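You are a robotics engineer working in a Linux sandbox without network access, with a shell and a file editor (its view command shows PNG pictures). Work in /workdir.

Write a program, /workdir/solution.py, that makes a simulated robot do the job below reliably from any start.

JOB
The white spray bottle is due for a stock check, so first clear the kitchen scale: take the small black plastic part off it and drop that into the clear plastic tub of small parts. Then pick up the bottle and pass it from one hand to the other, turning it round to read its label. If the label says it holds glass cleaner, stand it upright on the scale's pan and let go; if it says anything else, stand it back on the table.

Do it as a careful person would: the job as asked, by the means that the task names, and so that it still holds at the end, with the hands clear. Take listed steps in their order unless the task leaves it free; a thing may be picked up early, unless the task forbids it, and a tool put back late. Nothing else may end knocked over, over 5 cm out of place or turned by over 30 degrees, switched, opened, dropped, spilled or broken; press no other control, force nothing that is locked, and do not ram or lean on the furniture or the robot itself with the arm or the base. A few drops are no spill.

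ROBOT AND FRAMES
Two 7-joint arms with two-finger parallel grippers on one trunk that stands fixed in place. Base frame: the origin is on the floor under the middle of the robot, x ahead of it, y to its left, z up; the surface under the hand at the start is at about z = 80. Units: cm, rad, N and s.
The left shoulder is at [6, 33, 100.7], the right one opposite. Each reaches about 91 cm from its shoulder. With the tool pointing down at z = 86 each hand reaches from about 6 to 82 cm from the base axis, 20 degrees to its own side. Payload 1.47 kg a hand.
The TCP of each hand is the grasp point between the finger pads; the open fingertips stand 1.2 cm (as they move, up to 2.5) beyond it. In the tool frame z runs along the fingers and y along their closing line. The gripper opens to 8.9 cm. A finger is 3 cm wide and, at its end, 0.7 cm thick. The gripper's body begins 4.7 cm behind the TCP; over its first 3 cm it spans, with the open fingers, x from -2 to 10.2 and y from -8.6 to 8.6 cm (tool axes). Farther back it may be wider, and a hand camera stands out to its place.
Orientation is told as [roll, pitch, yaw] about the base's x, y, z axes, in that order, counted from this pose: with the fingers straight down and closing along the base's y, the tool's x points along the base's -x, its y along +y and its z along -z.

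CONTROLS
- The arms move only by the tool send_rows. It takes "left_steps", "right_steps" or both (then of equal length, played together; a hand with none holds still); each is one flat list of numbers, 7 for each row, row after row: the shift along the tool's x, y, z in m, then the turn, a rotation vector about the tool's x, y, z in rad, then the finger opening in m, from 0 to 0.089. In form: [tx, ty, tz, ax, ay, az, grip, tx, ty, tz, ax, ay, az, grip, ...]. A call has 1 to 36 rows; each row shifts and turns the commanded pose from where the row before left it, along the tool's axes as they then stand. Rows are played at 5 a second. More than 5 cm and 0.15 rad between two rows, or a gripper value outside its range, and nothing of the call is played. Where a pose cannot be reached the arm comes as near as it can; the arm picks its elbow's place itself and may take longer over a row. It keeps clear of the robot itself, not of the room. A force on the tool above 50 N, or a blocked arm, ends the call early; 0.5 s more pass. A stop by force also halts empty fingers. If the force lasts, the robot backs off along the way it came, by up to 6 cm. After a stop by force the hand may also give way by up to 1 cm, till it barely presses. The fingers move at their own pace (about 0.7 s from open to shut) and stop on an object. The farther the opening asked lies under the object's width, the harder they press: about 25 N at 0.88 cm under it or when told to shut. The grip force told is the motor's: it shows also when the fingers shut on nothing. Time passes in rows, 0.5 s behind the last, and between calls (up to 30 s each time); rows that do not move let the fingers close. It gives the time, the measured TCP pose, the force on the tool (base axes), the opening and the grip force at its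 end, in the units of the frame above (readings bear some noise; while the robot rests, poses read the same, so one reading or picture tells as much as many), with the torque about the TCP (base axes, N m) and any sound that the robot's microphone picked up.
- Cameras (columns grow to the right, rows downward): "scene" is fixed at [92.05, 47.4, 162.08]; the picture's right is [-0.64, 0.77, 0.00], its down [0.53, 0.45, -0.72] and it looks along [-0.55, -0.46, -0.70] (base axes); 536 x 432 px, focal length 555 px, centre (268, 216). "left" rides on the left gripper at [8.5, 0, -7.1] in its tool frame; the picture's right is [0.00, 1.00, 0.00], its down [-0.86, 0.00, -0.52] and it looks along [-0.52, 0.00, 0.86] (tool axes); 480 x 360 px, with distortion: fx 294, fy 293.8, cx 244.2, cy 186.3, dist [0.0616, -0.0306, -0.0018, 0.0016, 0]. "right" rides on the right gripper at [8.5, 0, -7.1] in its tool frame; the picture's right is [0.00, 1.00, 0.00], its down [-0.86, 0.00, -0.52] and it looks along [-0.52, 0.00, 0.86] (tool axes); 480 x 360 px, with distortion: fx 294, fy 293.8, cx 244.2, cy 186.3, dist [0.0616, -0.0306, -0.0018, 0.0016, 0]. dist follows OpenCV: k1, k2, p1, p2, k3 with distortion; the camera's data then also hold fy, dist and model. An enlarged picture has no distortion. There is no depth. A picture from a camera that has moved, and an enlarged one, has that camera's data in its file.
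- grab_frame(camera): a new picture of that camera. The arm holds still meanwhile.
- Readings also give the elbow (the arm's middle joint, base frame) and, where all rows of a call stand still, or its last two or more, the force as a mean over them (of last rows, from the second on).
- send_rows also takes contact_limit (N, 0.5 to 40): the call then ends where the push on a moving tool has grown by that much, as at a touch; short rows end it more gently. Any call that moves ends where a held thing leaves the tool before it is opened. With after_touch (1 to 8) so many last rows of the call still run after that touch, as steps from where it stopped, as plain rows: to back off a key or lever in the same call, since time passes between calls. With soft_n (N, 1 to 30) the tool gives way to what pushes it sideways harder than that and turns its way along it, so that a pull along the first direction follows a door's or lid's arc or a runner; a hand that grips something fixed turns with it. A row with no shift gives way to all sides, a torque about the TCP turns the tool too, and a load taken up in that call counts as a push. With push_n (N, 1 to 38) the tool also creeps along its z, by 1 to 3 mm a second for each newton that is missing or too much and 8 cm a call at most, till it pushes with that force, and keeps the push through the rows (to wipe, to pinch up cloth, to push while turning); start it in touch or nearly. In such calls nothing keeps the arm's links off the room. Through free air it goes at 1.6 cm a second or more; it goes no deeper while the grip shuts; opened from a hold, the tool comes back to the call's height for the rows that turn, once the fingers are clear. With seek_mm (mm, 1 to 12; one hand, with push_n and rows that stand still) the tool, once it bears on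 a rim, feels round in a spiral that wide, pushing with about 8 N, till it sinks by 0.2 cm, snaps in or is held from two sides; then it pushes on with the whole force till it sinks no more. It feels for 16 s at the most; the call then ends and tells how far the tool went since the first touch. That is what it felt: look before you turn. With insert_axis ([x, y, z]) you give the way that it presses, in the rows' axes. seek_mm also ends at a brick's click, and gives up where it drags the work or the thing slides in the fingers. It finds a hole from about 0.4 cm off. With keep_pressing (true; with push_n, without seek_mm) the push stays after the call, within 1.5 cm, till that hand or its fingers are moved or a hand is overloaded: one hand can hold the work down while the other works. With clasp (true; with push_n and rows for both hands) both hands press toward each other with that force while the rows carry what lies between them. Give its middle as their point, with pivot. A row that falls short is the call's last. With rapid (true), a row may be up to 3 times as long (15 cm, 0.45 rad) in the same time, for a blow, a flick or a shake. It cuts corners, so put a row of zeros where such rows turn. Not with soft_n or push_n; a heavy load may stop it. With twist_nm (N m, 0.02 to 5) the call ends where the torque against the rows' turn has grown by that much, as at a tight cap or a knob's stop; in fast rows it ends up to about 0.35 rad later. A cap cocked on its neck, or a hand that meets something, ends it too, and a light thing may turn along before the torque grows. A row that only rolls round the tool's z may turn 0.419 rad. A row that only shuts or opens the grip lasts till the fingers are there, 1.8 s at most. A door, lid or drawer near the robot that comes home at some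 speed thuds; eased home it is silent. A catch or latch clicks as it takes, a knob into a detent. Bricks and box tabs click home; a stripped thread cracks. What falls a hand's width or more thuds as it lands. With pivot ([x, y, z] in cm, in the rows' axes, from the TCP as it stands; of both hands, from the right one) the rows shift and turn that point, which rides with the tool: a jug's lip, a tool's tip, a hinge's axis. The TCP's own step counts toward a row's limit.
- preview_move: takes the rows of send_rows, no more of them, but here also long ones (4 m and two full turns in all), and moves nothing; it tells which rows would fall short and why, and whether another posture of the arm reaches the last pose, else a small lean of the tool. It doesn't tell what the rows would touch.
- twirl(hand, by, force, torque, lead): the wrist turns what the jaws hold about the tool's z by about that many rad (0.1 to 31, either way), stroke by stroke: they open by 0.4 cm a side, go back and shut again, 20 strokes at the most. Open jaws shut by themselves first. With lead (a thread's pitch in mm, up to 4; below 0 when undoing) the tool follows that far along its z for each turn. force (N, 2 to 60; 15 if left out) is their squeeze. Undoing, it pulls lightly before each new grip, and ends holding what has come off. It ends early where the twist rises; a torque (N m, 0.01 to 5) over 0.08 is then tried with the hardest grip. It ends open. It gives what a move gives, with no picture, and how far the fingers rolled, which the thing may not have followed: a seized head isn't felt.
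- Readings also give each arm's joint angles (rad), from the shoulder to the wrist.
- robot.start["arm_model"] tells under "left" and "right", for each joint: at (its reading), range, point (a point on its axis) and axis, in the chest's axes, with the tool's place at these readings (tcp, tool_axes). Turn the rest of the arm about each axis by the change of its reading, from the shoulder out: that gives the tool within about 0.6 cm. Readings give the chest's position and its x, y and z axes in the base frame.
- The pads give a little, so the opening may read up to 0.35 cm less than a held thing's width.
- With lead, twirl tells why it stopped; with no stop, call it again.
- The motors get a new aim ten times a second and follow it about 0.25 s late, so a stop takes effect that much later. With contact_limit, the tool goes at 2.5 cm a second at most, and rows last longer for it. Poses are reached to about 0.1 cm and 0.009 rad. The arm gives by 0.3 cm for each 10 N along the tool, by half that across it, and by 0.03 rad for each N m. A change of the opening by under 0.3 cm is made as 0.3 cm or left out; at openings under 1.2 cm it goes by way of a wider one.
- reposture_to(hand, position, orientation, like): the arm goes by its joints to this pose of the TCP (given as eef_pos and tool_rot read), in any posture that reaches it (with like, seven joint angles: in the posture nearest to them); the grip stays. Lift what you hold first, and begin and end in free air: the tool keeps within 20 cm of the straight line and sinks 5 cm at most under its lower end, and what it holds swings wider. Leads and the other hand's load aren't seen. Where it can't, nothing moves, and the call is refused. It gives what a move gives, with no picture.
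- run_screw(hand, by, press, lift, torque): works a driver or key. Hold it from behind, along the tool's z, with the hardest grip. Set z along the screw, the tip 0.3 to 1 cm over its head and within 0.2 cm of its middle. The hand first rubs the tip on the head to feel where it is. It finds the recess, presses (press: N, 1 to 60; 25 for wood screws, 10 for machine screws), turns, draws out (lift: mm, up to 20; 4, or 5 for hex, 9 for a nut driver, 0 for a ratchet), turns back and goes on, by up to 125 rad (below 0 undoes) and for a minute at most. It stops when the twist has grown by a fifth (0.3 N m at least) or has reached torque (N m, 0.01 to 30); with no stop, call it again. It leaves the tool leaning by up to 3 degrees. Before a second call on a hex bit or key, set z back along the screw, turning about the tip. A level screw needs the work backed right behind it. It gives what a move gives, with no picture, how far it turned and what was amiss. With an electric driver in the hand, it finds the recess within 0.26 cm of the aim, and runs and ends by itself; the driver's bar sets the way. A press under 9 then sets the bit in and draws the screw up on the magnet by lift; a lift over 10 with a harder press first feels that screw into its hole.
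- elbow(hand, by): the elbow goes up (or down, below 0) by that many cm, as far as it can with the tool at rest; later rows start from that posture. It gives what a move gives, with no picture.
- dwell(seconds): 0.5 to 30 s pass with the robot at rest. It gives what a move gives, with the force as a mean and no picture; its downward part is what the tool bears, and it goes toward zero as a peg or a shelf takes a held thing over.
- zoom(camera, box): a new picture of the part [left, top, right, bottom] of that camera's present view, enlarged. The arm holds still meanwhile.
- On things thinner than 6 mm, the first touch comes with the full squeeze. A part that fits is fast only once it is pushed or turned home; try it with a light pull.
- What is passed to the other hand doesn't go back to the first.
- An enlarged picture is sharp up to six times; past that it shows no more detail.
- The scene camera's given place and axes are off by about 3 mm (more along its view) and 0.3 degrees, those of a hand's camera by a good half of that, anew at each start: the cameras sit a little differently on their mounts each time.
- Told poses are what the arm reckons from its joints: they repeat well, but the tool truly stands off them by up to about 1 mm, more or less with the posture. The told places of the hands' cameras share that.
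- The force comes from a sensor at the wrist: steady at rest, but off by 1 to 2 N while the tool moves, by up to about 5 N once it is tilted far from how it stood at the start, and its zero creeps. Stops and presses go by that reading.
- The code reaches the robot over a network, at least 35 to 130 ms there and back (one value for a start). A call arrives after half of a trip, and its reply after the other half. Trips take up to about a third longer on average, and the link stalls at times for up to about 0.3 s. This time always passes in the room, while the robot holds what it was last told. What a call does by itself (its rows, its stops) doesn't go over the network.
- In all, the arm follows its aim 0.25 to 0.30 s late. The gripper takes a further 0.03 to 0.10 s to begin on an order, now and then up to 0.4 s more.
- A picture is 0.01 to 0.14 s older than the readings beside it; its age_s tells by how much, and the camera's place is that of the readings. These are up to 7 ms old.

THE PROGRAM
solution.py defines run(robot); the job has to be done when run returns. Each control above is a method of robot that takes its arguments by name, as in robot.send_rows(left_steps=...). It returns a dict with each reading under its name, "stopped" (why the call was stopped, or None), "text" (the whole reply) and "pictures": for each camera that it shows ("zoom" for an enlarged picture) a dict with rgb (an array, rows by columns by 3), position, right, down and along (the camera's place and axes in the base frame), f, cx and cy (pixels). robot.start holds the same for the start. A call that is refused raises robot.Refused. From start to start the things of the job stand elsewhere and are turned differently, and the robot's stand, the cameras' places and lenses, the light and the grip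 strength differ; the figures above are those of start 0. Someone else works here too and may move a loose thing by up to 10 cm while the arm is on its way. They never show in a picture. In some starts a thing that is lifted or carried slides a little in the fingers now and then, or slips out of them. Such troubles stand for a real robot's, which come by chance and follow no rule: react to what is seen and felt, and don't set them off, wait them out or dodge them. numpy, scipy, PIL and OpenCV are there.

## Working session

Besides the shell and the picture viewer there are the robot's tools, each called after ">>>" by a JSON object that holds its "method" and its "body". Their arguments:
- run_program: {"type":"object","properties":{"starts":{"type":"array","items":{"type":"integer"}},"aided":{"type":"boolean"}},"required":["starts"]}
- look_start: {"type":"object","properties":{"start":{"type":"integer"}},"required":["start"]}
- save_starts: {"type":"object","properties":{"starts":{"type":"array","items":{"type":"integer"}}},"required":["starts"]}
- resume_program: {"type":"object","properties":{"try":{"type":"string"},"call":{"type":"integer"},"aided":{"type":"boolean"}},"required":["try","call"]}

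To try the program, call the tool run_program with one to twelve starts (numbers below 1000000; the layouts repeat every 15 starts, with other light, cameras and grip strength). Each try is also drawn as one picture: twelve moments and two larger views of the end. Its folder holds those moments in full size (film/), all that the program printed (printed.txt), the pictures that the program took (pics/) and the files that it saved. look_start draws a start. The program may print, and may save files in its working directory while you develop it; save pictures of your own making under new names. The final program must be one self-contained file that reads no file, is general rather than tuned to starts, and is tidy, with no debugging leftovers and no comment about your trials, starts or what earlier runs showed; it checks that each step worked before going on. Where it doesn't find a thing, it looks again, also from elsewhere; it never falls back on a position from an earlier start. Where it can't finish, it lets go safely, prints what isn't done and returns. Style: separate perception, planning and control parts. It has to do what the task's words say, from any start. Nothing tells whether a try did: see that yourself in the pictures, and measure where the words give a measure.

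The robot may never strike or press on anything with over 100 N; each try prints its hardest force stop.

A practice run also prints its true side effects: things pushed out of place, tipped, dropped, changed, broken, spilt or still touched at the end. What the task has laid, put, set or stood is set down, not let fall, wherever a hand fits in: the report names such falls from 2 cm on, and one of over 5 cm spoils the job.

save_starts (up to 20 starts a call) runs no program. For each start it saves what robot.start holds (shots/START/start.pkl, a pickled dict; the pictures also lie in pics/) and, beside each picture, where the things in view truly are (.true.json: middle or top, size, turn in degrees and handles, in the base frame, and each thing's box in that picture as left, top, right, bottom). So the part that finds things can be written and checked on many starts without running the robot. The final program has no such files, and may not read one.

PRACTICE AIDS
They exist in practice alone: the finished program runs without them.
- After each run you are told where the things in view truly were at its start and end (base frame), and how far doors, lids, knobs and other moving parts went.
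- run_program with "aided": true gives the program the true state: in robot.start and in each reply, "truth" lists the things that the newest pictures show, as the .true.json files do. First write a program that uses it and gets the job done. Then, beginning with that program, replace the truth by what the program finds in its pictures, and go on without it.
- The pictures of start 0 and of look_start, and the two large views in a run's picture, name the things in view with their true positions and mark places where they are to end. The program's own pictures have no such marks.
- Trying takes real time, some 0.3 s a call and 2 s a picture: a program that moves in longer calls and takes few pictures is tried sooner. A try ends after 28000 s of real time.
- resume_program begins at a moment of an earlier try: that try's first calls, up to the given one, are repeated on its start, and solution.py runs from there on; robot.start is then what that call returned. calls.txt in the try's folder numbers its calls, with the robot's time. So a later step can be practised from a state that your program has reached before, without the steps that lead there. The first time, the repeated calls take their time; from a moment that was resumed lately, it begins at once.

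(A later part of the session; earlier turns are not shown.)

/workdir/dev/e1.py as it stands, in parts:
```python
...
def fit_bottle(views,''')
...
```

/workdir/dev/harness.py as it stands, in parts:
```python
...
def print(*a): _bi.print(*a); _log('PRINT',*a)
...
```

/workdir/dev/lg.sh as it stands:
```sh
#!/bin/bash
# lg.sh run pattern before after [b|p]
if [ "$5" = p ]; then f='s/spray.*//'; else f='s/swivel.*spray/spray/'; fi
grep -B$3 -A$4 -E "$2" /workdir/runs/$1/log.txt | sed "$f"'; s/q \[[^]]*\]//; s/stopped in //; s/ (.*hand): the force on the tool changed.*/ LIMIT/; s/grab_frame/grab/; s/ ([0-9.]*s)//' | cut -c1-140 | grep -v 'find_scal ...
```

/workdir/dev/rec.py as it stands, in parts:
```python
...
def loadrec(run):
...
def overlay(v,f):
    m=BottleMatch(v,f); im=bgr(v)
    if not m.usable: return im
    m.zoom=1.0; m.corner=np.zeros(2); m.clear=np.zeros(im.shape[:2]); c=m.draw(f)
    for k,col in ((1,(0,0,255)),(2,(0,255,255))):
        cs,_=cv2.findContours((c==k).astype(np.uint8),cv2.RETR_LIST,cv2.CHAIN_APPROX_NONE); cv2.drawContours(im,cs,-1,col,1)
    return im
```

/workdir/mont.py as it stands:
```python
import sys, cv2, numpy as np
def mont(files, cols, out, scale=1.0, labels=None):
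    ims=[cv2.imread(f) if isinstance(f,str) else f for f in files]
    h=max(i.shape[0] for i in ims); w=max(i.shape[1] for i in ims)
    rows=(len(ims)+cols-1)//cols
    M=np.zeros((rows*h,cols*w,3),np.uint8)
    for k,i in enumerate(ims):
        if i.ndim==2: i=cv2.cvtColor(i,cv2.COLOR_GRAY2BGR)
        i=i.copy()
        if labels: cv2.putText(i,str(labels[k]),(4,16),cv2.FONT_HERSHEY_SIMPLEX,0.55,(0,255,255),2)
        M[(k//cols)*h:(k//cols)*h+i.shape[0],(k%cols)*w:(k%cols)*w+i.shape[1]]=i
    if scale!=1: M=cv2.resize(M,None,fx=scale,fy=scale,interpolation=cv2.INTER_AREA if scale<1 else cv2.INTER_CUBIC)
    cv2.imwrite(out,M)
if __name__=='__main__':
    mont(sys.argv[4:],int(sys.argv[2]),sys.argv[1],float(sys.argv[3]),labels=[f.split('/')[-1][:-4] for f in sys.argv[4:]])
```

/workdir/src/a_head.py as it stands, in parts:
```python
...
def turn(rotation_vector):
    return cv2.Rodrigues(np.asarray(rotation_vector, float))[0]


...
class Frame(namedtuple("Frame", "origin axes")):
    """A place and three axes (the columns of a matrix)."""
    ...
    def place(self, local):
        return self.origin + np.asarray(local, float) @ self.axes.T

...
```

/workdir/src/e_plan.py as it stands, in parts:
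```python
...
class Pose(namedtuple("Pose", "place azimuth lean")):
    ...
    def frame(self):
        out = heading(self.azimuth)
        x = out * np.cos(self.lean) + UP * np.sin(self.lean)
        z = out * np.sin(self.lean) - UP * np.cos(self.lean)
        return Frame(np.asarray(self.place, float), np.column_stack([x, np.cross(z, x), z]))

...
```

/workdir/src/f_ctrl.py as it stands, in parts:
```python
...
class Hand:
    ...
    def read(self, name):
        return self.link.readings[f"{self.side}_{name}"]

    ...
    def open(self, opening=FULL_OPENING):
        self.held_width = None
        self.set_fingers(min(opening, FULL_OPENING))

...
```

```bash
cd /workdir && echo 92; dev/lg.sh 028_start92 "Setback" 7 3 | grep -v find_scale; echo 97; dev/lg.sh 028_start97 "head is not" 8 6; echo 93; dev/lg.sh 027_start93 "passed over" 42 0 | grep -v "^[0-9]* send r"
```

```text
92
33 send l t 59.5 [37.95, 7.76, 109.82]  F [-0.7, 0.2, 0.3] w 8.88 
34 send l t 62.0 [38.02, 7.68, 105.03]  F [-0.4, 0.2, -0.2] w 8.88 
35 grab left view 14 spray  [37.8, 7.9, 93.5] -22.0 0
   fit_bottle [38.06  7.58 80.  ] yaw 158.5 tilt 0.0 s=16.7 True
36 send l t 63.9 [38.08, 7.71, 105.16]  F [0.0, 0.8, 3.0] w 2.4 
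37 send l t 65.3 [37.99, 7.68, 108.01]  F [0.0, -0.2, -7.5] w 2.4 
38 send l t 66.6 [38.7, 7.82, 108.1]  F [0.0, 0.9, 0.4] w 2.52 row 3 LIMIT
PRINT Setback: the load has come off the left hand.
39 send r t 67.7 [45.1, -17.9, 98.48]  F [0.3, 0.6, 0.1] w 8.88 
40 send r t 69.5 [45.07, -27.93, 98.41]  F [0.1, 0.7, 0.2] w 8.88 
41 send l t 71.0 [38.69, 7.82, 108.06]  F [-0.3, 0.3, 0.0] w 4.88 
--
59 zoom right view 20 spray  [44.7, 9.1, 94.2] -1.0 1
   read_label ['GLASS CLEANER', 'NEW', 'TSO']
60 send l t 101.9 [44.86, 8.93, 107.86]  F [0.1, 0.3, -5.5] w 2.4 row 6 LIMIT
61 send l t 103.1 [44.78, 8.89, 107.85]  F [-0.2, 0.2, -4.9] w 2.4 row 3 LIMIT
62 send l t 104.5 [44.78, 8.89, 107.85]  F [-0.3, 0.1, 0.2] w 4.96 
63 send l t 107.6 [44.76, 8.92, 113.91]  F [-0.2, 0.3, 0.3] w 4.96 
64 send l t 109.1 [44.72, 8.87, 118.81]  F [0.0, 0.4, 0.4] w 4.96 
PRINT Setback: the bottle slid too far in the fingers.
65 send r t 110.1 [45.02, -9.92, 98.48]  F [0.1, 0.4, -0.2] w 8.88 
66 send r t 111.9 [44.99, -19.97, 98.44]  F [0.2, 0.5, -0.1] w 8.88 
67 send l t 113.2 [44.71, 8.86, 118.81]  F [0.0, 0.4, 0.4] w 7.48 
97
28 send l t 49.9 [32.01, 24.01, 124.01]  F [0.2, -0.2, -0.3] w 8.88 
29 send l t 53.5 [34.98, 11.67, 114.89]  F [0.1, 0.0, -0.2] w 8.88 
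30 grab left view 13 spray  [34.9, 11.8, 93.5] -84.0 0
   fit_bottle [34.86 11.44 80.  ] yaw 94.8 tilt 0.0 s=12.4 True
31 send l t 55.1 [34.83, 11.41, 109.9]  F [0.1, -0.1, -0.1] w 8.88 
32 send l t 57.8 [34.9, 11.44, 104.93]  F [0.3, 0.0, -0.1] w 8.88 
33 grab left view 14 spray  [34.9, 11.8, 93.5] -84.0 0
   fit_bottle [34.86 12.34 80.  ] yaw 95.2 tilt 0.0 s=7.1 True
PRINT The bottle's head is not between the fingers; looking again.
34 send l t 59.4 [34.98, 11.49, 116.0]  F [-0.1, 0.2, -0.2] w 8.88 
35 send l t 60.4 [34.85, 12.34, 114.9]  F [0.1, 0.0, -0.1] w 8.88 
36 grab left view 15 spray  [34.9, 11.8, 93.5] -84.0 0
   fit_bottle [34.86 11.5  80.  ] yaw 94.8 tilt 0.0 s=12.9 True
37 send l t 62.0 [34.87, 11.5, 109.86]  F [0.0, 0.0, -0.1] w 8.88 
38 send l t 64.6 [34.87, 11.45, 104.93]  F [0.1, 0.1, 0.1] w 8.88 
93
65 zoom right view 23 spray  [42.7, 14.4, 96.2] -1.0 10
   read_label ['TSO']
66 send l t 126.4 [42.15, 14.44, 108.02]  F [-0.3, -0.3, -8.1] w 2.39 
67 send l t 128.1 [42.18, 14.45, 108.06]  F [-0.7, -0.1, -7.5] w 2.39 
68 grab right view 24 spray  [41.5, 14.5, 96.2] 179.0 10
   fit_bottle [48.27 14.27 83.36] yaw -0.3 tilt 15.1 s=7.1 False
69 zoom right view 25 spray  [41.5, 14.5, 96.2] 179.0 10
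   read_label []
70 send l t 130.1 [42.34, 14.56, 108.14]  F [0.0, -0.2, -7.8] w 2.39 
72 grab right view 26 spray  [41.7, 14.6, 96.2] 179.0 9
   fit_bottle [47.92 14.39 83.39] yaw 0.4 tilt 13.6 s=7.6 False
73 zoom right view 27 spray  [41.7, 14.6, 96.2] 179.0 9
   read_label []
74 send l t 140.0 [41.74, 14.29, 108.05]  F [0.0, 0.3, -8.1] w 2.39 
75 send l t 141.6 [41.56, 14.23, 108.06]  F [-0.3, 0.1, -8.1] w 2.39 
76 grab right view 28 spray  [42.5, 14.3, 96.2] 0.0 10
   fit_bottle [38.43 14.45 83.17] yaw -179.4 tilt 7.6 s=6.7 False
77 zoom right view 29 spray  [42.5, 14.3, 96.2] 0.0 10
   read_label []
78 send l t 146.7 [41.86, 14.26, 108.15]  F [0.0, 0.0, -7.5] w 2.39 
80 grab right view 30 spray  [42.6, 14.2, 96.2] -1.0 9
   fit_bottle [45.08 14.2  83.12] yaw 179.7 tilt 9.4 s=11.2 True
81 zoom right view 31 spray  [42.6, 14.3, 96.2] -1.0 9
   read_label ['GLASS CLEANER', 'NEW', 'TSO mt']
82 send l t 161.0 [41.14, 14.6, 108.02]  F [0.0, -0.4, -7.7] w 2.39 
83 send l t 162.6 [41.06, 14.61, 108.1]  F [-0.1, -0.4, -7.6] w 2.39 
84 grab right view 32 spray  [42.4, 14.5, 96.3] 179.0 0
   fit_bottle [42.22 14.42 83.07] yaw -0.1 tilt 0.3 s=13.0 True
85 zoom right view 33 spray  [42.4, 14.5, 96.3] 179.0 0
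   read_label []
86 send l t 168.6 [41.83, 13.17, 108.04]  F [0.3, -0.6, -7.2] w 2.39 
87 grab right view 34 spray  [42.0, 14.4, 96.1] -91.0 1
88 grab left view 35 spray  [42.0, 14.5, 96.1] -91.0 0
89 zoom scene view 36 spray  [42.0, 14.5, 96.1] -91.0 0
   fit_bottle [42.03 13.72 82.71] yaw 89.9 tilt 0.8 s=36.8 True
93 send l t 177.9 [41.87, 13.29, 107.93]  F [0.1, -0.2, 0.5] w 5.96 
94 send l t 179.7 [41.72, 11.7, 116.87]  F [0.0, -0.2, 0.1] w 5.96 
PRINT The bottle is passed over. Its label says GLASS CLEANER.
```

```bash
cd /workdir && dev/lg.sh 027_start93 "^65 zoom" 13 0 | grep -v "^[0-9]* send r"; cat > dev/t11.py <<'E'
exec(open('dev/rec.py').read())
V,R=loadrec('027_start93')
ims=[]
for n,a,k,t in R:
    if n=='fit_bottle' and 'pivot' in k and len(a[0])==1:
        f=fit_bottle(*a,**k); tr=t['spray bottle']
        print('guess',a[1].origin,round(np.degrees(a[1].tilt)),'fit',f.frame.origin,round(np.degrees(f.frame.tilt)),round(f.score,1),f.trusted,'true',tr['centre'],tr['tilt'])
        if len(ims)<3: ims.append(overlay(a[0][0],f.frame))
        c=a[1].place(k['pivot'])
        for s in (-0.3,-0.15,0.15,0.3):
            r=turn(a[3]*s); g=Frame(c+r@(a[1].origin-c),r@a[1].axes)
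            f=fit_bottle(a[0],g,*a[2:],**k); print('     ',s,f.frame.origin,round(np.degrees(f.frame.tilt)),round(f.score,1),f.trusted)
cv2.imwrite('view/a.png',np.hstack(ims))
E
python dev/t11.py
```

```text
55 send l t 102.6 [43.89, 9.8, 114.86]  F [0.0, 0.0, 0.3] w 8.88 
56 grab left view 20 spray  [43.7, 9.3, 93.5] 68.0 0
   fit_bottle [43.92 10.06 80.  ] yaw -111.3 tilt 0.0 s=11.4 True
57 send l t 104.3 [43.92, 10.02, 109.9]  F [-0.3, 0.0, 0.0] w 8.88 
58 send l t 106.9 [43.9, 10.05, 104.92]  F [-0.1, 0.1, 0.2] w 8.88 
59 grab left view 21 spray  [43.7, 9.3, 93.5] 68.0 0
   fit_bottle [43.92 10.3  80.  ] yaw -110.4 tilt 0.0 s=9.8 True
60 send l t 108.7 [43.87, 10.05, 105.08]  F [-0.7, 0.2, 2.5] w 2.39 
61 send l t 110.1 [43.95, 10.03, 107.92]  F [-0.1, -0.1, -7.9] w 2.39 
62 send l t 114.1 [41.79, 14.36, 108.08]  F [0.3, 0.2, -8.2] w 2.39 
64 grab right view 22 spray  [42.7, 14.4, 96.2] -1.0 10
   fit_bottle [37.92 14.58 82.98] yaw -179.7 tilt 9.5 s=6.7 False
65 zoom right view 23 spray  [42.7, 14.4, 96.2] -1.0 10
guess [42.11 14.52 82.98] 0 fit [37.92 14.58 82.98] 9 6.7 False true [42.7, 14.4, 96.2] 10
      -0.3 [48.84 14.42 84.04] 20 8.9 False
      -0.15 [45.11 14.48 83.2 ] 10 10.5 True
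      0.15 [45.08 14.48 83.06] 9 9.8 True
      0.3 [43.72 14.5  82.72] 6 9.0 True
guess [41.9  14.41 82.98] 0 fit [48.27 14.27 83.36] 15 7.1 False true [41.5, 14.5, 96.2] 10
      -0.3 [39.13 14.48 83.24] 9 14.5 True
      -0.15 [39.22 14.47 83.27] 9 14.4 True
      0.15 [39.18 14.47 83.23] 9 14.2 True
      0.3 [47.96 14.28 83.36] 14 7.0 False
guess [42.01 14.46 83.04] 0 fit [47.92 14.39 83.39] 14 7.6 False true [41.7, 14.6, 96.2] 9
      -0.3 [39.3  14.49 83.3 ] 10 14.6 True
      -0.15 [39.33 14.49 83.28] 9 14.6 True
      0.15 [39.29 14.49 83.29] 9 14.4 True
      0.3 [47.82 14.39 83.3 ] 13 7.5 False
guess [41.89 14.42 82.98] 0 fit [38.43 14.45 83.17] 8 6.7 False true [42.5, 14.3, 96.2] 10
      -0.3 [48.75 14.36 84.17] 20 8.9 False
      -0.15 [48.54 14.36 84.11] 19 8.9 False
      0.15 [37.94 14.45 83.06] 9 6.0 False
      0.3 [46.43 14.38 83.51] 14 8.5 True
guess [42.03 14.28 83.04] 0 fit [45.08 14.2  83.12] 9 11.2 True true [42.6, 14.2, 96.2] 9
      -0.3 [48.95 14.11 84.24] 20 8.8 False
      -0.15 [49.06 14.11 84.15] 20 8.9 False
      0.15 [47.17 14.15 83.61] 15 9.1 True
      0.3 [46.89 14.16 83.51] 14 9.7 True
guess [42.   14.42 82.91] 0 fit [42.22 14.42 83.07] 0 13.0 True true [42.4, 14.5, 96.3] 0
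      -0.3 [42.32 14.42 83.08] 0 12.4 True
      -0.15 [42.28 14.42 83.01] 0 12.4 True
      0.15 [42.31 14.42 83.07] 0 12.9 True
      0.3 [42.26 14.42 83.07] 0 13.4 True
```

View /workdir/view/a.png

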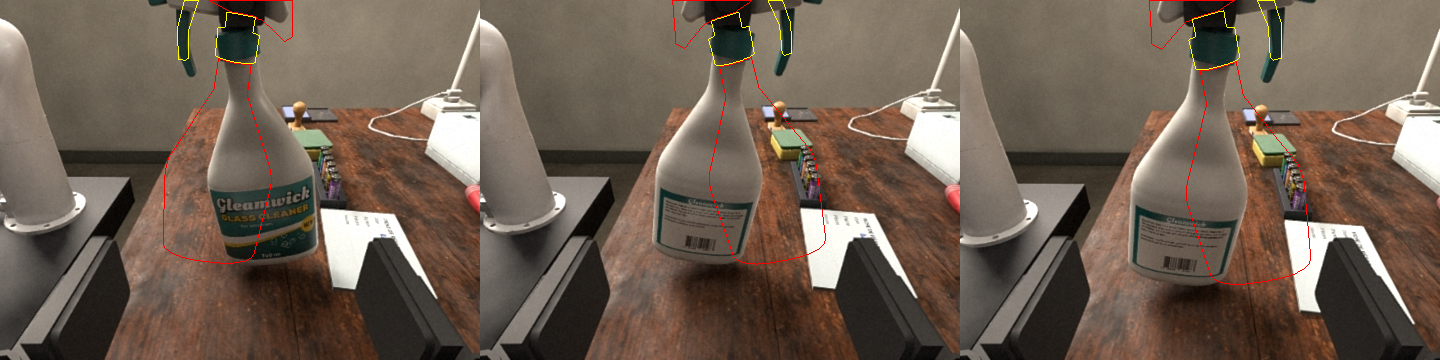

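```bash
cd /workdir && ls && wc -l src/*.py && cat build.sh && cat src/c_bottle.py
```

```text
__pycache__
build.sh
dev
mont.py
pics
runs
shots
solution.py
src
start0
view
  155 src/a_head.py
  404 src/b_percep.py
  225 src/c_bottle.py
  176 src/d_label.py
  315 src/e_plan.py
  221 src/f_ctrl.py
  520 src/g_job.py
 2016 total
#!/bin/bash
cd /workdir; cat src/[a-g]_*.py > solution.py
if [ "$1" = harness ]; then cat dev/harness.py >> solution.py; if [ -n "$2" ]; then cat dev/$2.py >> solution.py; fi; fi
python -m py_compile solution.py && wc -l solution.py

# ======================================================================
# Perception: the bottle
# ======================================================================
# Its frame: the origin is the middle of its foot, x points along the nozzle,
# z up through the neck. The labels are on the faces toward +y and -y.

BODY_PROFILE = np.array([   # height, half length, half thickness
    (0.0, 4.9, 2.5), (0.5, 5.33, 2.9), (9.8, 5.33, 2.9), (11.0, 5.05, 2.8),
    (12.0, 4.55, 2.55), (14.0, 3.5, 2.07), (16.0, 2.45, 1.95), (18.0, 1.45, 1.45),
    (20.7, 1.33, 1.33)])
BODY_HALF = BODY_PROFILE[1, 1:]
BODY_SQUARENESS = 2.6
COLLAR = np.array([0.0, 0.0, 21.6])
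NOZZLE = np.array([5.1, 0.0, 25.9])


def body_ring(height, half_length, half_thickness):
    ring = circle(1.0, 24)
    power = 2 / BODY_SQUARENESS if height < 15 else 1.0
    return np.sign(ring) * np.abs(ring) ** power * (half_length, half_thickness, 0) + UP * height


def bottle_pieces():
    """The bottle as convex pieces: their corners, and whether each is teal."""
    def body(first, last):
        return np.vstack([body_ring(*section) for section in BODY_PROFILE[first:last + 1]])

    def drum(radius, low, high):
        return np.vstack([circle(radius, 16) + UP * z for z in (low, high)])

    def slab(outline, half_width):
        return np.array([(x, y, z) for x, z in outline for y in (-half_width, half_width)])

    white = [body(0, 4), body(4, 5), body(5, 7), body(7, 8),
             slab([(-4.0, 23.0), (-3.5, 22.6), (-1.6, 23.7), (-1.6, 26.65), (-2.4, 26.6), (-3.2, 25.9)], 1.2),
             slab([(-1.6, 23.7), (0.7, 23.8), (4.4, 24.8), (4.4, 26.9), (-1.6, 26.65)], 1.2)]
    teal = [drum(1.62, 20.7, 22.6), drum(1.08, 22.6, 23.7),
            slab([(4.4, 25.1), (5.85, 25.1), (5.85, 26.65), (4.4, 26.65)], 0.78),
            slab([(3.2, 24.4), (4.0, 24.6), (4.6, 22.0), (3.95, 22.0)], 0.6),
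            slab([(3.95, 22.0), (4.6, 22.0), (4.4, 20.0), (3.85, 20.0)], 0.6)]
    return white + teal, [False] * len(white) + [True] * len(teal)


PIECES, PIECE_IS_TEAL = bottle_pieces()
PIECE_CORNERS = np.vstack(PIECES)
PIECE_MIDDLES = np.array([piece.mean(axis=0) for piece in PIECES])
PIECE_SPLITS = np.cumsum([len(piece) for piece in PIECES])[:-1]
WHITE, TEAL = 1, 2


class BottleMatch:
    """Compares the bottle's model, drawn at some pose, with one picture."""

    def __init__(self, view, guess):
        self.view = view
        self.weight = min(1.0, 35.0 / np.linalg.norm(guess.place(COLLAR) - view.camera.origin)) ** 2
        density = view.pixels_per_cm(guess.place(COLLAR))
        self.zoom = float(np.clip(9.0 / density, 0.4, 2.0))
        self.density = density * self.zoom
        margin = np.array(list(itertools.product((-3.5, 3.5), repeat=3)))
        left, top, right, bottom = view.box_round(guess.place(PIECE_CORNERS[::4])[:, None] + margin)
        self.usable = right - left > 12 and bottom - top > 12
        if not self.usable:
            return
        self.corner = np.array([left, top])
        method = cv2.INTER_AREA if self.zoom < 1 else cv2.INTER_LINEAR
        rgb, self.clear = (cv2.resize(image[top:bottom, left:right], None, fx=self.zoom, fy=self.zoom,
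                                      interpolation=method) for image in (view.rgb, view.clear))
        self.light = light = lightness(rgb)
        covered = (self.draw(guess) == WHITE) & (self.clear > 0.5)
        level = np.percentile(light[covered] if covered.any() else light, 70)
        rgb = balanced(rgb, covered & (light > level - 0.25))
        self.teal = tealness(rgb)
        self.plastic = np.maximum(np.clip((light - 2.0 * brownness(rgb) - level + 1.15) / 0.8, 0, 1), self.teal)
        self.focus(1.2)

    def focus(self, reach):
        """Look for the outline within about this many cm of where it is drawn."""
        sigma = reach * self.density
        share = blur(self.clear, sigma) + 1e-3
        outline, teal = ((image - blur(image * self.clear, sigma) / share) * self.clear / (sigma * self.density)
                         for image in (self.plastic, self.teal))
        self.gain = {WHITE: outline, TEAL: outline + 2.0 * teal}

    def draw(self, bottle):
        canvas = np.zeros(self.clear.shape, np.uint8)
        pixels = (self.view.project(bottle.place(PIECE_CORNERS)) - self.corner + 0.5) * self.zoom - 0.5
        outlines = np.split(np.rint(pixels * 16).astype(np.int32), PIECE_SPLITS)
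        distances = np.linalg.norm(bottle.place(PIECE_MIDDLES) - self.view.camera.origin, axis=1)
        for k in np.argsort(-distances):
            colour = TEAL if PIECE_IS_TEAL[k] else WHITE
            cv2.fillConvexPoly(canvas, cv2.convexHull(outlines[k]), colour, cv2.LINE_4, 4)
        return canvas

    def score(self, bottle):
        canvas = self.draw(bottle)
        return float(sum(gain[canvas == colour].sum() for colour, gain in self.gain.items()))

    def agreement(self, bottle):
        """For the drawn teal, the drawn white and the white's outline: their areas in cm2,
        and how much of each looks as it should."""
        canvas = self.draw(bottle)
        drawn = blur((canvas > 0).astype(np.float32), 0.3 * self.density)
        inward, lighter = np.gradient(drawn), np.gradient(blur(self.light, 0.3 * self.density))
        step = np.sum(np.multiply(inward, lighter), axis=0) / (np.sum(np.square(inward), axis=0) + 1e-9)
        regions = ((canvas == TEAL, self.teal > 0.3), (canvas == WHITE, self.plastic > 0.5),
                   ((canvas == WHITE) & (drawn < 0.85), step > 0.12))
        clear = self.clear > 0.5
        return np.array([(np.sum(region & clear), np.sum(region & clear & right))
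                         for region, right in regions]) / self.density ** 2


BottleFit = namedtuple("BottleFit", "frame score trusted")


def looks_like_bottle(agreement):
    areas, matched = agreement.T
    teal, white, outline = matched / np.maximum(areas, (1.0, 15.0, 4.0))
    return white > 0.7 and (teal > 0.4 and teal + outline > 0.9 if areas[0] > 1.5 else outline > 0.8)


def fit_bottle(views, guess, shifts, turns, pivot=(0.0, 0.0, 0.0), reaches=(1.2, 0.4)):
    """Fit the model, free to shift along and turn about the given directions.
    Far cameras count for less, as the error of their aim grows with the distance.
    The fit is trusted if all pictures together bear it out, or one that shows the head."""
    matches = [match for match in (BottleMatch(view, guess) for view in views) if match.usable]
    if not matches:
        return BottleFit(guess, 0.0, False)
    shifts, turns = np.reshape(shifts, (-1, 3)), np.reshape(turns, (-1, 3))
    centre = guess.place(pivot)

    def posed(state):
        rotation = turn(state[len(shifts):] @ turns)
        origin = centre + rotation @ (guess.origin - centre) + state[:len(shifts)] @ shifts
        return Frame(origin, rotation @ guess.axes)

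    def score(state):
        return sum(match.weight * match.score(posed(state)) for match in matches)

    state = np.zeros(len(shifts) + len(turns))
    steps = np.array([0.6] * len(shifts) + [0.08] * len(turns))
    for reach in reaches:
        for match in matches:
            match.focus(reach)
        state, _ = climb(score, state, steps * reach, 2)
    bottle = posed(state)
    agreements = [match.agreement(bottle) for match in matches]
    showing_head = [agreement for agreement in agreements if agreement[0, 0] > 5.0]
    trusted = any(map(looks_like_bottle, [sum(agreements), *showing_head]))
    return BottleFit(bottle, sum(match.score(bottle) for match in matches), trusted)


def fit_standing_bottle(views, guess, reaches=(1.2, 0.4)):
    return fit_bottle(views, guess, np.eye(3)[:2], UP, reaches=reaches)


def fit_lying_bottle(views, guess, reaches=(1.2, 0.4)):
    """It lies on a face or an edge, but its head or foot may rest on something."""
    return fit_bottle(views, guess, np.eye(3)[:2], [UP, np.cross(guess.axes[:, 2], UP)], (0.0, 0.0, 6.0), reaches)


LANDMARKS = [(COLLAR, TEAL, 1.5), (NOZZLE, TEAL, 1.2), ((4.2, 0, 22.0), TEAL, 0.6)] + [
    ((x, 0, z), WHITE, 0.2) for x, z in ((-2, 25.3), (1, 25.3), (3.3, 25.8), (0, 19), (0, 16), (-2.5, 12), (2.5, 12))]


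def bottle_guesses(views, area, postures, foot_z):
    """Frames at which the bottle's white stretches and small teal spots show in the pictures."""
    grid = Grid(area, 0.0, 2.0)
    wide = Grid(np.add(area, (-BOTTLE_HEIGHT, BOTTLE_HEIGHT) * 2), 0.0, grid.density)
    images = []
    for view in views:
        light = lightness(view.rgb)
        white = np.clip((light - np.median(light) - 0.25) / 0.5, 0, 1)
        teal = tealness(balanced(view.rgb, light > np.percentile(light, 92)))
        images.append({WHITE: blur(white, 1.0), TEAL: blur(teal, 1.0)})

    @functools.cache
    def plane(colour, z):
        points = wide.points + UP * z
        seen = sum(view.sample(image[colour], points) * view.sees(points) for view, image in zip(views, images))
        return seen - blur(seen, 2.5 * grid.density) * (colour == TEAL)

    def evidence(offset, colour):
        i, j = np.rint((offset[:2] + BOTTLE_HEIGHT) * grid.density).astype(int)
        rows, columns, _ = grid.points.shape
        return plane(colour, round(foot_z + offset[2], 1))[i:i + rows, j:j + columns]

    scores = np.array([sum(weight * evidence(axes @ point, colour) for point, colour, weight in LANDMARKS)
                       for axes in postures])
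    return [Frame(at_height(place, foot_z), postures[np.argmax(scores[:, i, j])])
            for place, _, (i, j) in grid.peaks(scores.max(axis=0), 2.0, 5)]


STANDING = [turn(UP * yaw) for yaw in np.radians(np.arange(0, 360, 10))]
ON_A_FACE, ON_AN_EDGE = ([axes @ turn(hinge * angle) for angle in (-np.pi / 2, np.pi / 2) for axes in STANDING]
                         for hinge in np.eye(3)[:2])


def is_lying(bottle):
    return bottle.tilt > 1.0


def search_bottle(views, area, postures, foot_z, fitter):
    rough = [fitter(views, guess, reaches=(1.2,)) for guess in bottle_guesses(views, area, postures, foot_z)]
    best = max(rough, key=lambda fit: fit.score).frame
    return max((fitter(views, best.carry(Frame.level(np.zeros(3), flip))) for flip in (0.0, np.pi)),
               key=lambda fit: fit.score)


def find_standing_bottle(views, area=WORK_AREA, foot_z=TABLE_Z):
    """The frame of the bottle if it stands upright at this height, else None."""
    fit = search_bottle(views, area, STANDING, foot_z, fit_standing_bottle)
    return fit.frame if fit.trusted else None


def find_bottle(views, area, scale):
    """The frame of the bottle, whether it stands on the table or the scale or lies; or None."""
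    on_table = search_bottle(views, area, STANDING, TABLE_Z, fit_standing_bottle)
    on_pan = search_bottle(views, area_round(scale.origin, 12.0), STANDING, SCALE_Z, fit_standing_bottle)
    fits = [on_pan if on_scale(scale, on_pan.frame.origin) and on_pan.score > on_table.score else on_table,
            search_bottle(views, area, ON_A_FACE, TABLE_Z + BODY_HALF[1], fit_lying_bottle),
            search_bottle(views, area, ON_AN_EDGE, TABLE_Z + BODY_HALF[0], fit_lying_bottle)]
    best = max(fits, key=lambda fit: fit.score)
    return best.frame if best.trusted else None
```

```bash
cd /workdir && cat src/g_job.py
```

```text
# ======================================================================
# The job
# ======================================================================

TRIES = 5           # of one move
ATTEMPTS = 8        # of one of the job's steps

SURVEY_POSES = [    # of the left and of the right hand
    (Pose(np.array([32.0, 24.0, 124.0]), np.pi, 0.0), Pose(np.array([48.0, -22.0, 118.0]), 0.4, 0.5)),
    (Pose(np.array([42.0, 34.0, 124.0]), np.pi, -0.2), Pose(np.array([62.0, -10.0, 118.0]), 0.5, 0.7)),
    (Pose(np.array([30.0, 12.0, 128.0]), np.pi, 0.2), Pose(np.array([46.0, -32.0, 118.0]), 1.0, 0.9))]
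PARKING_POSES = {"left": Pose(np.array([30.0, 48.0, 122.0]), np.pi, 0.0),
                 "right": Pose(np.array([42.0, -38.0, 118.0]), 0.8, 0.6)}


class StockCheck:
    def __init__(self, robot):
        self.link = Link(robot)
        self.left, self.right = Hand(self.link, "left"), Hand(self.link, "right")
        self.scene = self.link.view(robot.start["pictures"]["scene"], "scene")
        self.scale = self.tub = self.bottle = None
        self.first_views = []       # the table before anything was done on it
        self.lost_at = None         # where the part was last known, if not on the scale
        self.clutter = np.empty((0, 3))
        self.tried_grips = []
        self.bottle_home = None
        self.holder = None          # the hand that has the bottle, and the bottle in its frame
        self.in_hand = self.as_gripped = None
        self.passed = False
        self.faces_read = []        # the lines of print on each
        self.still_to_do = ["put the black part into the tub", "pass the bottle over and read its label",
                            "stand the bottle down"]

    def run(self):
        self.persist(self.survey, self.free_hands)
        self.persist(self.clear_scale, self.free_right_hand)
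        self.report("The black part is in the tub.")
        self.persist(self.inspect_and_pass_bottle, self.free_hands)
        self.report(f"The bottle is passed over. {self.label_verdict()}")
        self.persist(self.stand_bottle, self.free_hands)
        self.report(f"The bottle stands on the {'scale' if self.is_wanted_product() else 'table'}.")

    def report(self, message):
        self.still_to_do.pop(0)
        print(message)

    def persist(self, step, recover):
        for attempt in range(ATTEMPTS):
            try:
                if attempt > 0:
                    recover()
                return step()
            except Setback as setback:
                print(f"Setback: {setback}.")
        raise Failure(f"it went wrong {ATTEMPTS} times")

    # ---- Looking round

    def look_round(self):
        """Pictures of all three cameras, from one set of viewpoints after another."""
        for left_pose, right_pose in SURVEY_POSES:
            for hand in (self.left, self.right):
                hand.rise()
            self.left.move(left_pose)
            self.right.move(right_pose)
            self.scene = self.link.look("scene")
            yield [self.scene, self.left.look(), self.right.look()]

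    def survey(self):
        for hand in (self.left, self.right):
            if hand.is_in_odd_posture:
                hand.take_usual_posture()
        for views in self.look_round():
            self.first_views += views
            self.scale = self.scale or find_scale(views)
            self.bottle = self.bottle or find_standing_bottle(views)
            if self.tub is None:
                self.tub = find_tub(views)
            if self.scale and self.bottle and self.tub is not None:
                return
        things = (("scale", self.scale), ("bottle", self.bottle), ("tub", self.tub))
        raise Failure("could not find the " + " and the ".join(n for n, found in things if found is None))

    def scene_close_up(self, bottle):
        margin = np.array(list(itertools.product((-4.0, 4.0), repeat=3)))
        return self.link.look_closer("scene", self.scene, bottle.place(PIECE_CORNERS[::4])[:, None] + margin)

    def update_standing_bottle(self):
        """Check with the fixed camera and the idle hand's that the bottle stands where it did."""
        views = [self.link.look("scene"), self.left.look()]
        self.bottle = find_standing_bottle(views, area_round(self.bottle.origin, 14.0)) or self.bottle

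    # ---- The black part

    def clear_scale(self):
        if self.right.held_width is None:
            part = self.locate_part()
            if part is None:
                return
            self.pick_part(part)
        self.drop_part_in_tub()

    def locate_part(self):
        """Where the part lies; None if it has fallen into the tub."""
        for part in self.search_for_part():
            if part is not None:
                return None if flat_distance(part, self.tub) < TUB_RADIUS else part
        if self.lost_at is not None and flat_distance(self.lost_at, self.tub) < TUB_RADIUS:
            print("The black part left the fingers over the tub, and lies nowhere outside it.")
            return None
        raise Failure("could not find the black part")

    def search_for_part(self):
        """What one look after another finds of the part."""
        if self.lost_at is None:
            yield find_part_on_scale(self.first_views[-3:], self.scale)
        else:
            yield self.look_for_fallen_part()
        for views in self.look_round():
            self.scale = find_scale(views, self.scale) or self.scale
            yield find_part_on_scale(views, self.scale)
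            yield find_fallen_part(views, self.first_views, (self.scale.origin + self.tub) / 2, 30.0)

    def look_for_fallen_part(self):
        hand, over = self.right, at_height(self.lost_at, TABLE_Z + 32.0)
        outward = bearing(over - hand.model.shoulder)
        ways = ([camera_pose(over - heading(outward) * short, outward + swing, lean)]
                for short in (4.0, 10.0, 16.0) for lean in (0.55, 0.8) for swing in (0.0, 0.5))
        hand.move(*hand.choose(ways, "where the part fell", self.bottle))
        hand.open()
        return self.part_in(hand.look(), self.lost_at, 18.0)

    def part_in(self, view, near, reach):
        """The part in one picture, be it on the scale or beside it."""
        if on_scale(self.scale, near, margin=reach):
            self.scale = find_scale([view], self.scale) or self.scale
            part = find_part_on_scale([view], self.scale)
            if part is not None:
                return part
        part = find_fallen_part([view], self.first_views, near, reach)
        if part is not None:
            self.clutter = find_clutter(view, part)
        return part

    def pick_part(self, part):
        hand = self.right
        hand.open(PART_OPENING)
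        for _ in range(TRIES):
            obstacles = finger_obstacles(self.scale, self.tub, self.clutter)
            ways = part_approaches(part, hand.model.shoulder, obstacles, self.tub, self.tried_grips)
            above, grip = hand.choose(ways, "the black part", self.bottle)
            hand.move(above)
            self.lost_at = part
            part = self.part_in(hand.look(), part, 13.0)
            if part is None:
                raise Setback("the black part is not where it was")
            if flat_distance(part, self.lost_at) > 2.0:
                continue
            grip = part_grip(part, grip.azimuth, grip.lean)
            hand.move(grip.drawn_back(3.0), pace=STEADY)
            unloaded = hand.read("force")[2]
            blocked = hand.feel_toward(grip) and pose_error(hand.frame, grip) > 0.5
            self.tried_grips.append(grip)
            if not blocked and part_is_at(hand.look(), part):
                break
            print("The black part is not between the fingers; looking again.")
            hand.move(grip.drawn_back(8.0), pace=STEADY)
        else:
            raise Setback("the fingers do not get round the black part")
        hand.grip(0.8, 3.3)
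        hand.move(grip.drawn_back((CARRY_Z - grip.place[2]) / np.cos(grip.lean)), pace=STEADY)
        if unloaded - hand.read("force")[2] > PART_MOST_WEIGHT:
            hand.feel_toward(grip)
            hand.open(PART_OPENING)
            raise Setback("what the right hand took is too heavy to be the black part")

    def drop_part_in_tub(self):
        hand = self.right
        self.update_standing_bottle()
        for attempt in range(TRIES):
            look = hand.choose(tub_approaches(self.tub, hand.model.shoulder), "the tub", self.bottle)[0]
            hand.move(look, pace=STEADY)
            before, expected = hand.look(), self.tub
            self.tub = self.locate_tub(before)
            if flat_distance(self.tub, expected) > 2.0:
                continue
            opening = max(hand.read("grip_width"), 2 * PART_RADIUS) + 0.7
            contents = find_tub_contents(before, self.tub)
            ways = release_ways(self.tub, contents, held_part_offset(before), opening, look)
            over, release = hand.choose(ways, "the tub's floor", self.bottle)
            hand.move(over, pace=STEADY)
            hand.feel_toward(release, force=2.5)
            low_enough = hand.pose.place[2] < release.place[2] + 1.0 + attempt
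            if low_enough and tub_is_at(hand.look(), self.tub):
                break
            print("The fingers are not well in the tub; looking again.")
            hand.move(over, pace=STEADY)
        else:
            raise Failure("the fingers do not get into the tub")
        self.lost_at = self.tub
        hand.open(opening)
        hand.move(over, look, pace=STEADY)
        after, was = hand.look(), self.tub
        self.tub = self.locate_tub(after)
        if not tub_has_gained_part(before, was, after, self.tub):
            raise Setback("the black part does not show in the tub")

    def locate_tub(self, view):
        tub = find_tub([view], self.tub)
        if tub is None:
            tub = find_tub([view, self.link.look("scene"), self.left.look()])
        if tub is None:
            raise Failure("could not find the tub again")
        return tub

    def free_right_hand(self):
        """After a setback with the part: note where it was lost, and get clear with open fingers."""
        hand = self.right
        if hand.held_width is not None:
            return
        if hand.opening == 0.0:
            self.lost_at = hand.pose.place
        hand.rise(CARRY_Z + 2.0)
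        hand.open(PART_OPENING)

    # ---- Taking up the bottle

    def locate_bottle(self, hand):
        """Find the bottle with this hand's camera and the fixed one, else by further looks."""
        self.scene = self.link.look("scene")
        bottle = find_bottle([self.scene, hand.look()], area_round(self.bottle.origin, 20.0), self.scale)
        if bottle is None:
            found = (find_bottle(views, WORK_AREA, self.scale) for views in self.look_round())
            bottle = next(filter(None, found), None)
            self.make_room_for(hand)
        if bottle is None:
            raise Failure("could not find the bottle")
        self.bottle = bottle

    def locate_upright_bottle(self, hand):
        self.locate_bottle(hand)
        if is_lying(self.bottle):
            self.stand_fallen_bottle_up(hand)
            self.locate_bottle(hand)
        if is_lying(self.bottle):
            raise Setback("the bottle does not stay upright")

    def make_room_for(self, hand):
        other = self.left if hand is self.right else self.right
        other.rise()
        other.move(PARKING_POSES[other.side])

    def bottle_stays(self, hand, tolerance):
        """Measure the resting bottle anew; gives whether it is where it was."""
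        was, view = self.bottle, hand.look()
        fit = fit_lying_bottle([view], was) if is_lying(was) else fit_standing_bottle([view], was)
        now = fit.frame if fit.trusted else find_bottle(
            [view, self.link.look("scene")], area_round(was.origin, 16.0), self.scale)
        if now is None or is_lying(now) != is_lying(was):
            raise Setback("the bottle is not where it was")
        self.bottle = now
        change = was.relative(now)
        return np.linalg.norm(change.place(COLLAR) - COLLAR) < tolerance and \
            np.linalg.norm(turn_vector(change.axes)) < 0.2 * tolerance

    def lift_bottle(self, hand):
        """Take the standing bottle by its head from above and lift it off."""
        for _ in range(TRIES):
            hand.rise()
            grips = (head_grip(self.bottle, azimuth)
                     for azimuth in turns_near(self.bottle.yaw, np.pi, hand.pose.azimuth))
            above, grip = hand.choose((approaching([grip], 10.0) for grip in grips), "the bottle's head")
            hand.move(above)
            if self.bottle_stays(hand, 1.5):
                grip = head_grip(self.bottle, turns_near(self.bottle.yaw, np.pi, grip.azimuth)[0])
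                hand.move(grip.drawn_back(5.0), pace=STEADY)
                touched = hand.feel_toward(grip)
                if self.bottle_stays(hand, 0.9) and not touched:
                    break
                print("The bottle's head is not between the fingers; looking again.")
        else:
            raise Setback("the bottle keeps moving")
        hand.grip(HEAD_WIDTH - 0.6, HEAD_WIDTH + 1.1)
        self.note_grip(hand, self.bottle)
        hand.move(hand.pose.shifted(UP * LIFT), pace=SLOW)
        hand.weigh_load()

    def stand_fallen_bottle_up(self, hand):
        """Tip the lying bottle up by its neck, and stand it on the bare table."""
        print("The bottle has fallen over; standing it up.")
        self.make_room_for(hand)
        hand.rise()
        hand.open(NECK_OPENING)
        for _ in range(TRIES):
            choices = raising_choices(self.bottle, hand.pose.azimuth)
            above, grip, *_, upright = hand.choose(
                (approaching(raising_way(self.bottle, *choice), 12.0) for choice in choices),
                "the bottle's neck")
            hand.move(above)
            if self.bottle_stays(hand, 0.8):
                break
        azimuth = turns_near(bearing(self.bottle.axes[:, 2]), np.pi, grip.azimuth)[0]
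        grip, *arc = raising_way(self.bottle, azimuth, grip.lean, upright.azimuth - azimuth)
        hand.move(grip.drawn_back(6.0), pace=STEADY)
        if hand.feel_toward(grip) and pose_error(hand.frame, grip) > 1.2:
            raise Setback("the fingers do not get round the bottle's neck")
        hand.grip(2.2, 4.2)
        self.note_grip(hand, self.bottle)
        hand.move(*arc, arc[-1].shifted(UP * 2.0), pace=SLOW)
        hand.weigh_load()
        self.measure_held_bottle([hand.look(), self.scene_close_up(self.held_bottle())])
        self.carry_bottle(handover_spot(self.scale))
        self.set_bottle_down()

    # ---- The bottle in the hand

    def note_grip(self, hand, bottle):
        self.holder = hand
        self.in_hand = self.as_gripped = hand.frame.relative(bottle)

    def held_bottle(self):
        return self.holder.frame.carry(self.in_hand)

    def measure_held_bottle(self, views):
        """Find how far the bottle has slid and swung between the pads."""
        tool = self.holder.frame
        fit = fit_bottle(views, self.held_bottle(), tool.axes[:, ::2].T, tool.axes[:, 1],
                         pivot=self.in_hand.local(np.zeros(3)), reaches=(2.4, 1.2, 0.4))
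        if fit.trusted:
            self.in_hand = tool.relative(fit.frame)

    def renew_worn_grip(self):
        """Put the bottle down if it has slid too far in the fingers, so that it is taken anew."""
        slide = np.linalg.norm(self.in_hand.inverse().origin - self.as_gripped.inverse().origin)
        if slide > (1.8 if self.holder.held_width < BODY_WIDTH - 1.5 else 4.0):
            self.set_bottle_down_nearby()
            raise Setback("the bottle slid too far in the fingers")

    def turn_bottle(self, spot, yaw, period):
        """Bring the held bottle upright over the spot, its nozzle at this yaw or a period from it."""
        hand = self.holder
        azimuth = hand.pose.azimuth + wrap(yaw - self.held_bottle().yaw)
        ways = ([carrying_pose(self.in_hand, spot, a)] for a in turns_near(azimuth, period, hand.pose.azimuth))
        hand.carry(*hand.choose(ways, "turn the bottle"))

    def carry_bottle(self, *goals):
        """Lift the held bottle to feel its weight, and bring it upright over the first goal in reach."""
        hand = self.holder
        ways = carrying_ways(self.in_hand, self.held_bottle().origin, goals, hand.pose.azimuth)
        raised, there = hand.choose(ways, "the bottle's place")
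        hand.move(raised, pace=SLOW)
        hand.weigh_load()
        hand.carry(there)

    def set_bottle_down(self):
        """Lower the bottle until the surface bears it, let go, and draw the hand away."""
        hand = self.holder
        hand.lower_load(self.held_bottle().origin[2] - TABLE_Z + 1.5)
        self.bottle = self.held_bottle()
        hand.open(FULL_OPENING if hand.held_width > BODY_WIDTH - 1.5 else NECK_OPENING)
        self.holder = None
        clear = hand.pose.withdrawn(6.0)
        if hand.feel_toward(clear, force=3.0):
            hand.move(clear, pace=CREEPING)
        hand.travel([clear.shifted(UP * 5.0).withdrawn(11.0)], STEADY)

    def set_bottle_down_nearby(self):
        """Set the bottle down where it is, unless that is on the scale's edge."""
        foot = self.held_bottle().origin
        if on_scale(self.scale, foot, margin=6.0):
            self.carry_bottle(handover_spot(self.scale))
        self.set_bottle_down()

    # ---- Reading the label and passing the bottle over

    def inspect_and_pass_bottle(self):
        if self.passed:
            return
        spot = handover_spot(self.scale)
        if self.holder is None:
            self.locate_upright_bottle(self.left)
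            if self.bottle_home is None:
                self.bottle_home = self.bottle.origin
            self.ready_right_hand(spot)
            self.left.open()
            self.lift_bottle(self.left)
        self.turn_and_read(spot)
        self.pass_bottle(spot)

    def ready_right_hand(self, spot):
        hand = self.right
        readies = [reading_pose(spot, distance) for distance in (34.0, 42.0)]
        ways = [[ready] for ready in readies if hand.pose.lean > 1.2]
        ways += [[Pose(ready.place + UP * rise, 0.8, 0.6), ready] for ready in readies for rise in (0, 8, 16)]
        hand.move(*hand.choose(ways, "its place for the handover", self.bottle))
        hand.open()

    def turn_and_read(self, spot):
        """Show both faces of the bottle to the right hand's camera, till it is clear what the label says."""
        for distance in (26.0, 23.0, 29.0):
            if self.is_wanted_product() or any(map(names_other_product, self.faces_read)):
                return
            self.turn_bottle(spot, APPROACH + np.pi / 2, np.pi)
            self.right.move(reading_pose(spot, distance))
            self.read_face(self.right)
            self.turn_bottle(spot, self.held_bottle().yaw + np.pi, 2 * np.pi)
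            self.read_face(self.right)

    def read_face(self, reader):
        view = reader.look()
        self.measure_held_bottle([view])
        bottle = self.held_bottle()
        close_up = self.link.look_closer(reader.side, view, label_surface(bottle, view.camera.origin))
        self.faces_read.append(read_label(close_up, bottle))
        self.renew_worn_grip()

    def is_wanted_product(self):
        return any(map(names_wanted_product, self.faces_read))

    def label_verdict(self):
        if self.is_wanted_product():
            return f"Its label says {WANTED_PRODUCT}."
        longest = max(itertools.chain(*self.faces_read), key=len, default=None)
        return f"Its label does not say {WANTED_PRODUCT}, but {longest}." if longest else "Its label is not legible."

    def pass_bottle(self, spot):
        giver, taker = self.left, self.right
        self.turn_bottle(spot, APPROACH, 2 * np.pi)
        self.measure_held_bottle([taker.look(), giver.look(), self.scene_close_up(self.held_bottle())])
        self.renew_worn_grip()
        grip = body_grip(self.held_bottle(), APPROACH)
        taker.move(grip.drawn_back(12.0), grip.drawn_back(6.0), pace=STEADY)
        if taker.feel_toward(grip, force=3.0) and pose_error(taker.frame, grip) > 1.0:
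            raise Setback("the taking hand met the bottle too early")
        if not giver.bears_load:
            raise Setback("the load has come off the left hand")
        taker.grip(BODY_WIDTH - 0.9, BODY_WIDTH + 0.6)
        self.note_grip(taker, self.held_bottle())
        self.passed = True
        giver.open(6.0)
        giver.move(giver.pose.drawn_back(9.0), pace=STEADY)

    # ---- Standing the bottle down

    def places_for_bottle(self):
        """Where the label says that the bottle is to stand, the best place first."""
        if self.is_wanted_product():
            return [pan_middle(self.scale)]
        return [at_height(place, TABLE_Z) for place in (self.bottle_home, handover_spot(self.scale))]

    def is_in_place(self, bottle, tolerance):
        return any(flat_distance(bottle.origin, place) < tolerance for place in self.places_for_bottle())

    def stand_bottle(self):
        hand = self.right
        if self.holder is None:
            self.make_room_for(hand)
            self.locate_upright_bottle(hand)
            if self.is_in_place(self.bottle, 2.0):
                return
            hand.open()
            self.lift_bottle(hand)
        elif hand.pose.lean > 1.0:
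            self.left.move(watching_pose((self.places_for_bottle()[0] + self.held_bottle().origin) / 2))
        for attempt in range(TRIES):
            views = [self.left.look(), hand.look(), self.link.look("scene")]
            self.measure_held_bottle(views)
            self.renew_worn_grip()
            self.scale = find_scale(views, self.scale) or self.scale
            bottle = self.held_bottle()
            if attempt > 0 and self.is_in_place(bottle, 1.2) and bottle.tilt < 0.05:
                break
            self.carry_bottle(*self.places_for_bottle())
        self.set_bottle_down()
        self.check_bottle_stands()

    def check_bottle_stands(self):
        views = [self.left.look(), self.right.look(), self.link.look("scene")]
        self.scale = find_scale(views, self.scale) or self.scale
        bottle = find_standing_bottle(views, area_round(self.bottle.origin, 8.0), self.places_for_bottle()[0][2])
        if bottle is None or not self.is_in_place(bottle, 3.0):
            raise Setback("the bottle does not stand where it should")

    # ---- After setbacks

    def free_hands(self):
        """After a setback with the bottle: hands that do not hold it well open and draw away."""
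        hand = self.holder
        if hand is not None:
            keeps_body = hand.held_width is not None and hand.read("grip_width") > BODY_WIDTH - 1.5
            if not (keeps_body or hand.held_width is not None and hand.bears_load):
                self.bottle, self.holder = self.held_bottle(), None
            elif abs(self.as_gripped.inverse().origin[2] - NECK_GRIP[2]) < 2.5:
                self.set_bottle_down_nearby()
        for hand in (self.right, self.left):
            if hand is not self.holder:
                hand.open(max(hand.opening, hand.read("grip_width") + 2.5))
                hand.travel([hand.pose.withdrawn(10.0)], STEADY)

    def let_go_safely(self):
        """Put down what is held, and get the hands clear."""
        if self.holder is not None:
            self.set_bottle_down_nearby()
        elif self.right.held_width is not None:
            self.right.feel_toward(self.right.pose.at_height(TABLE_Z + 2.0))
            self.right.open(self.right.held_width + 0.8)
            self.right.rise(CARRY_Z + 5.0)


def run(robot):
    job = StockCheck(robot)
    try:
        job.run()
    except (Failure, Setback) as trouble:
        print(f"Stopping: {trouble}. Not done: {'; '.join(job.still_to_do)}.")
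        try:
            job.let_go_safely()
        except (Failure, Setback) as more:
            print(f"Could not let go as intended: {more}.")
```

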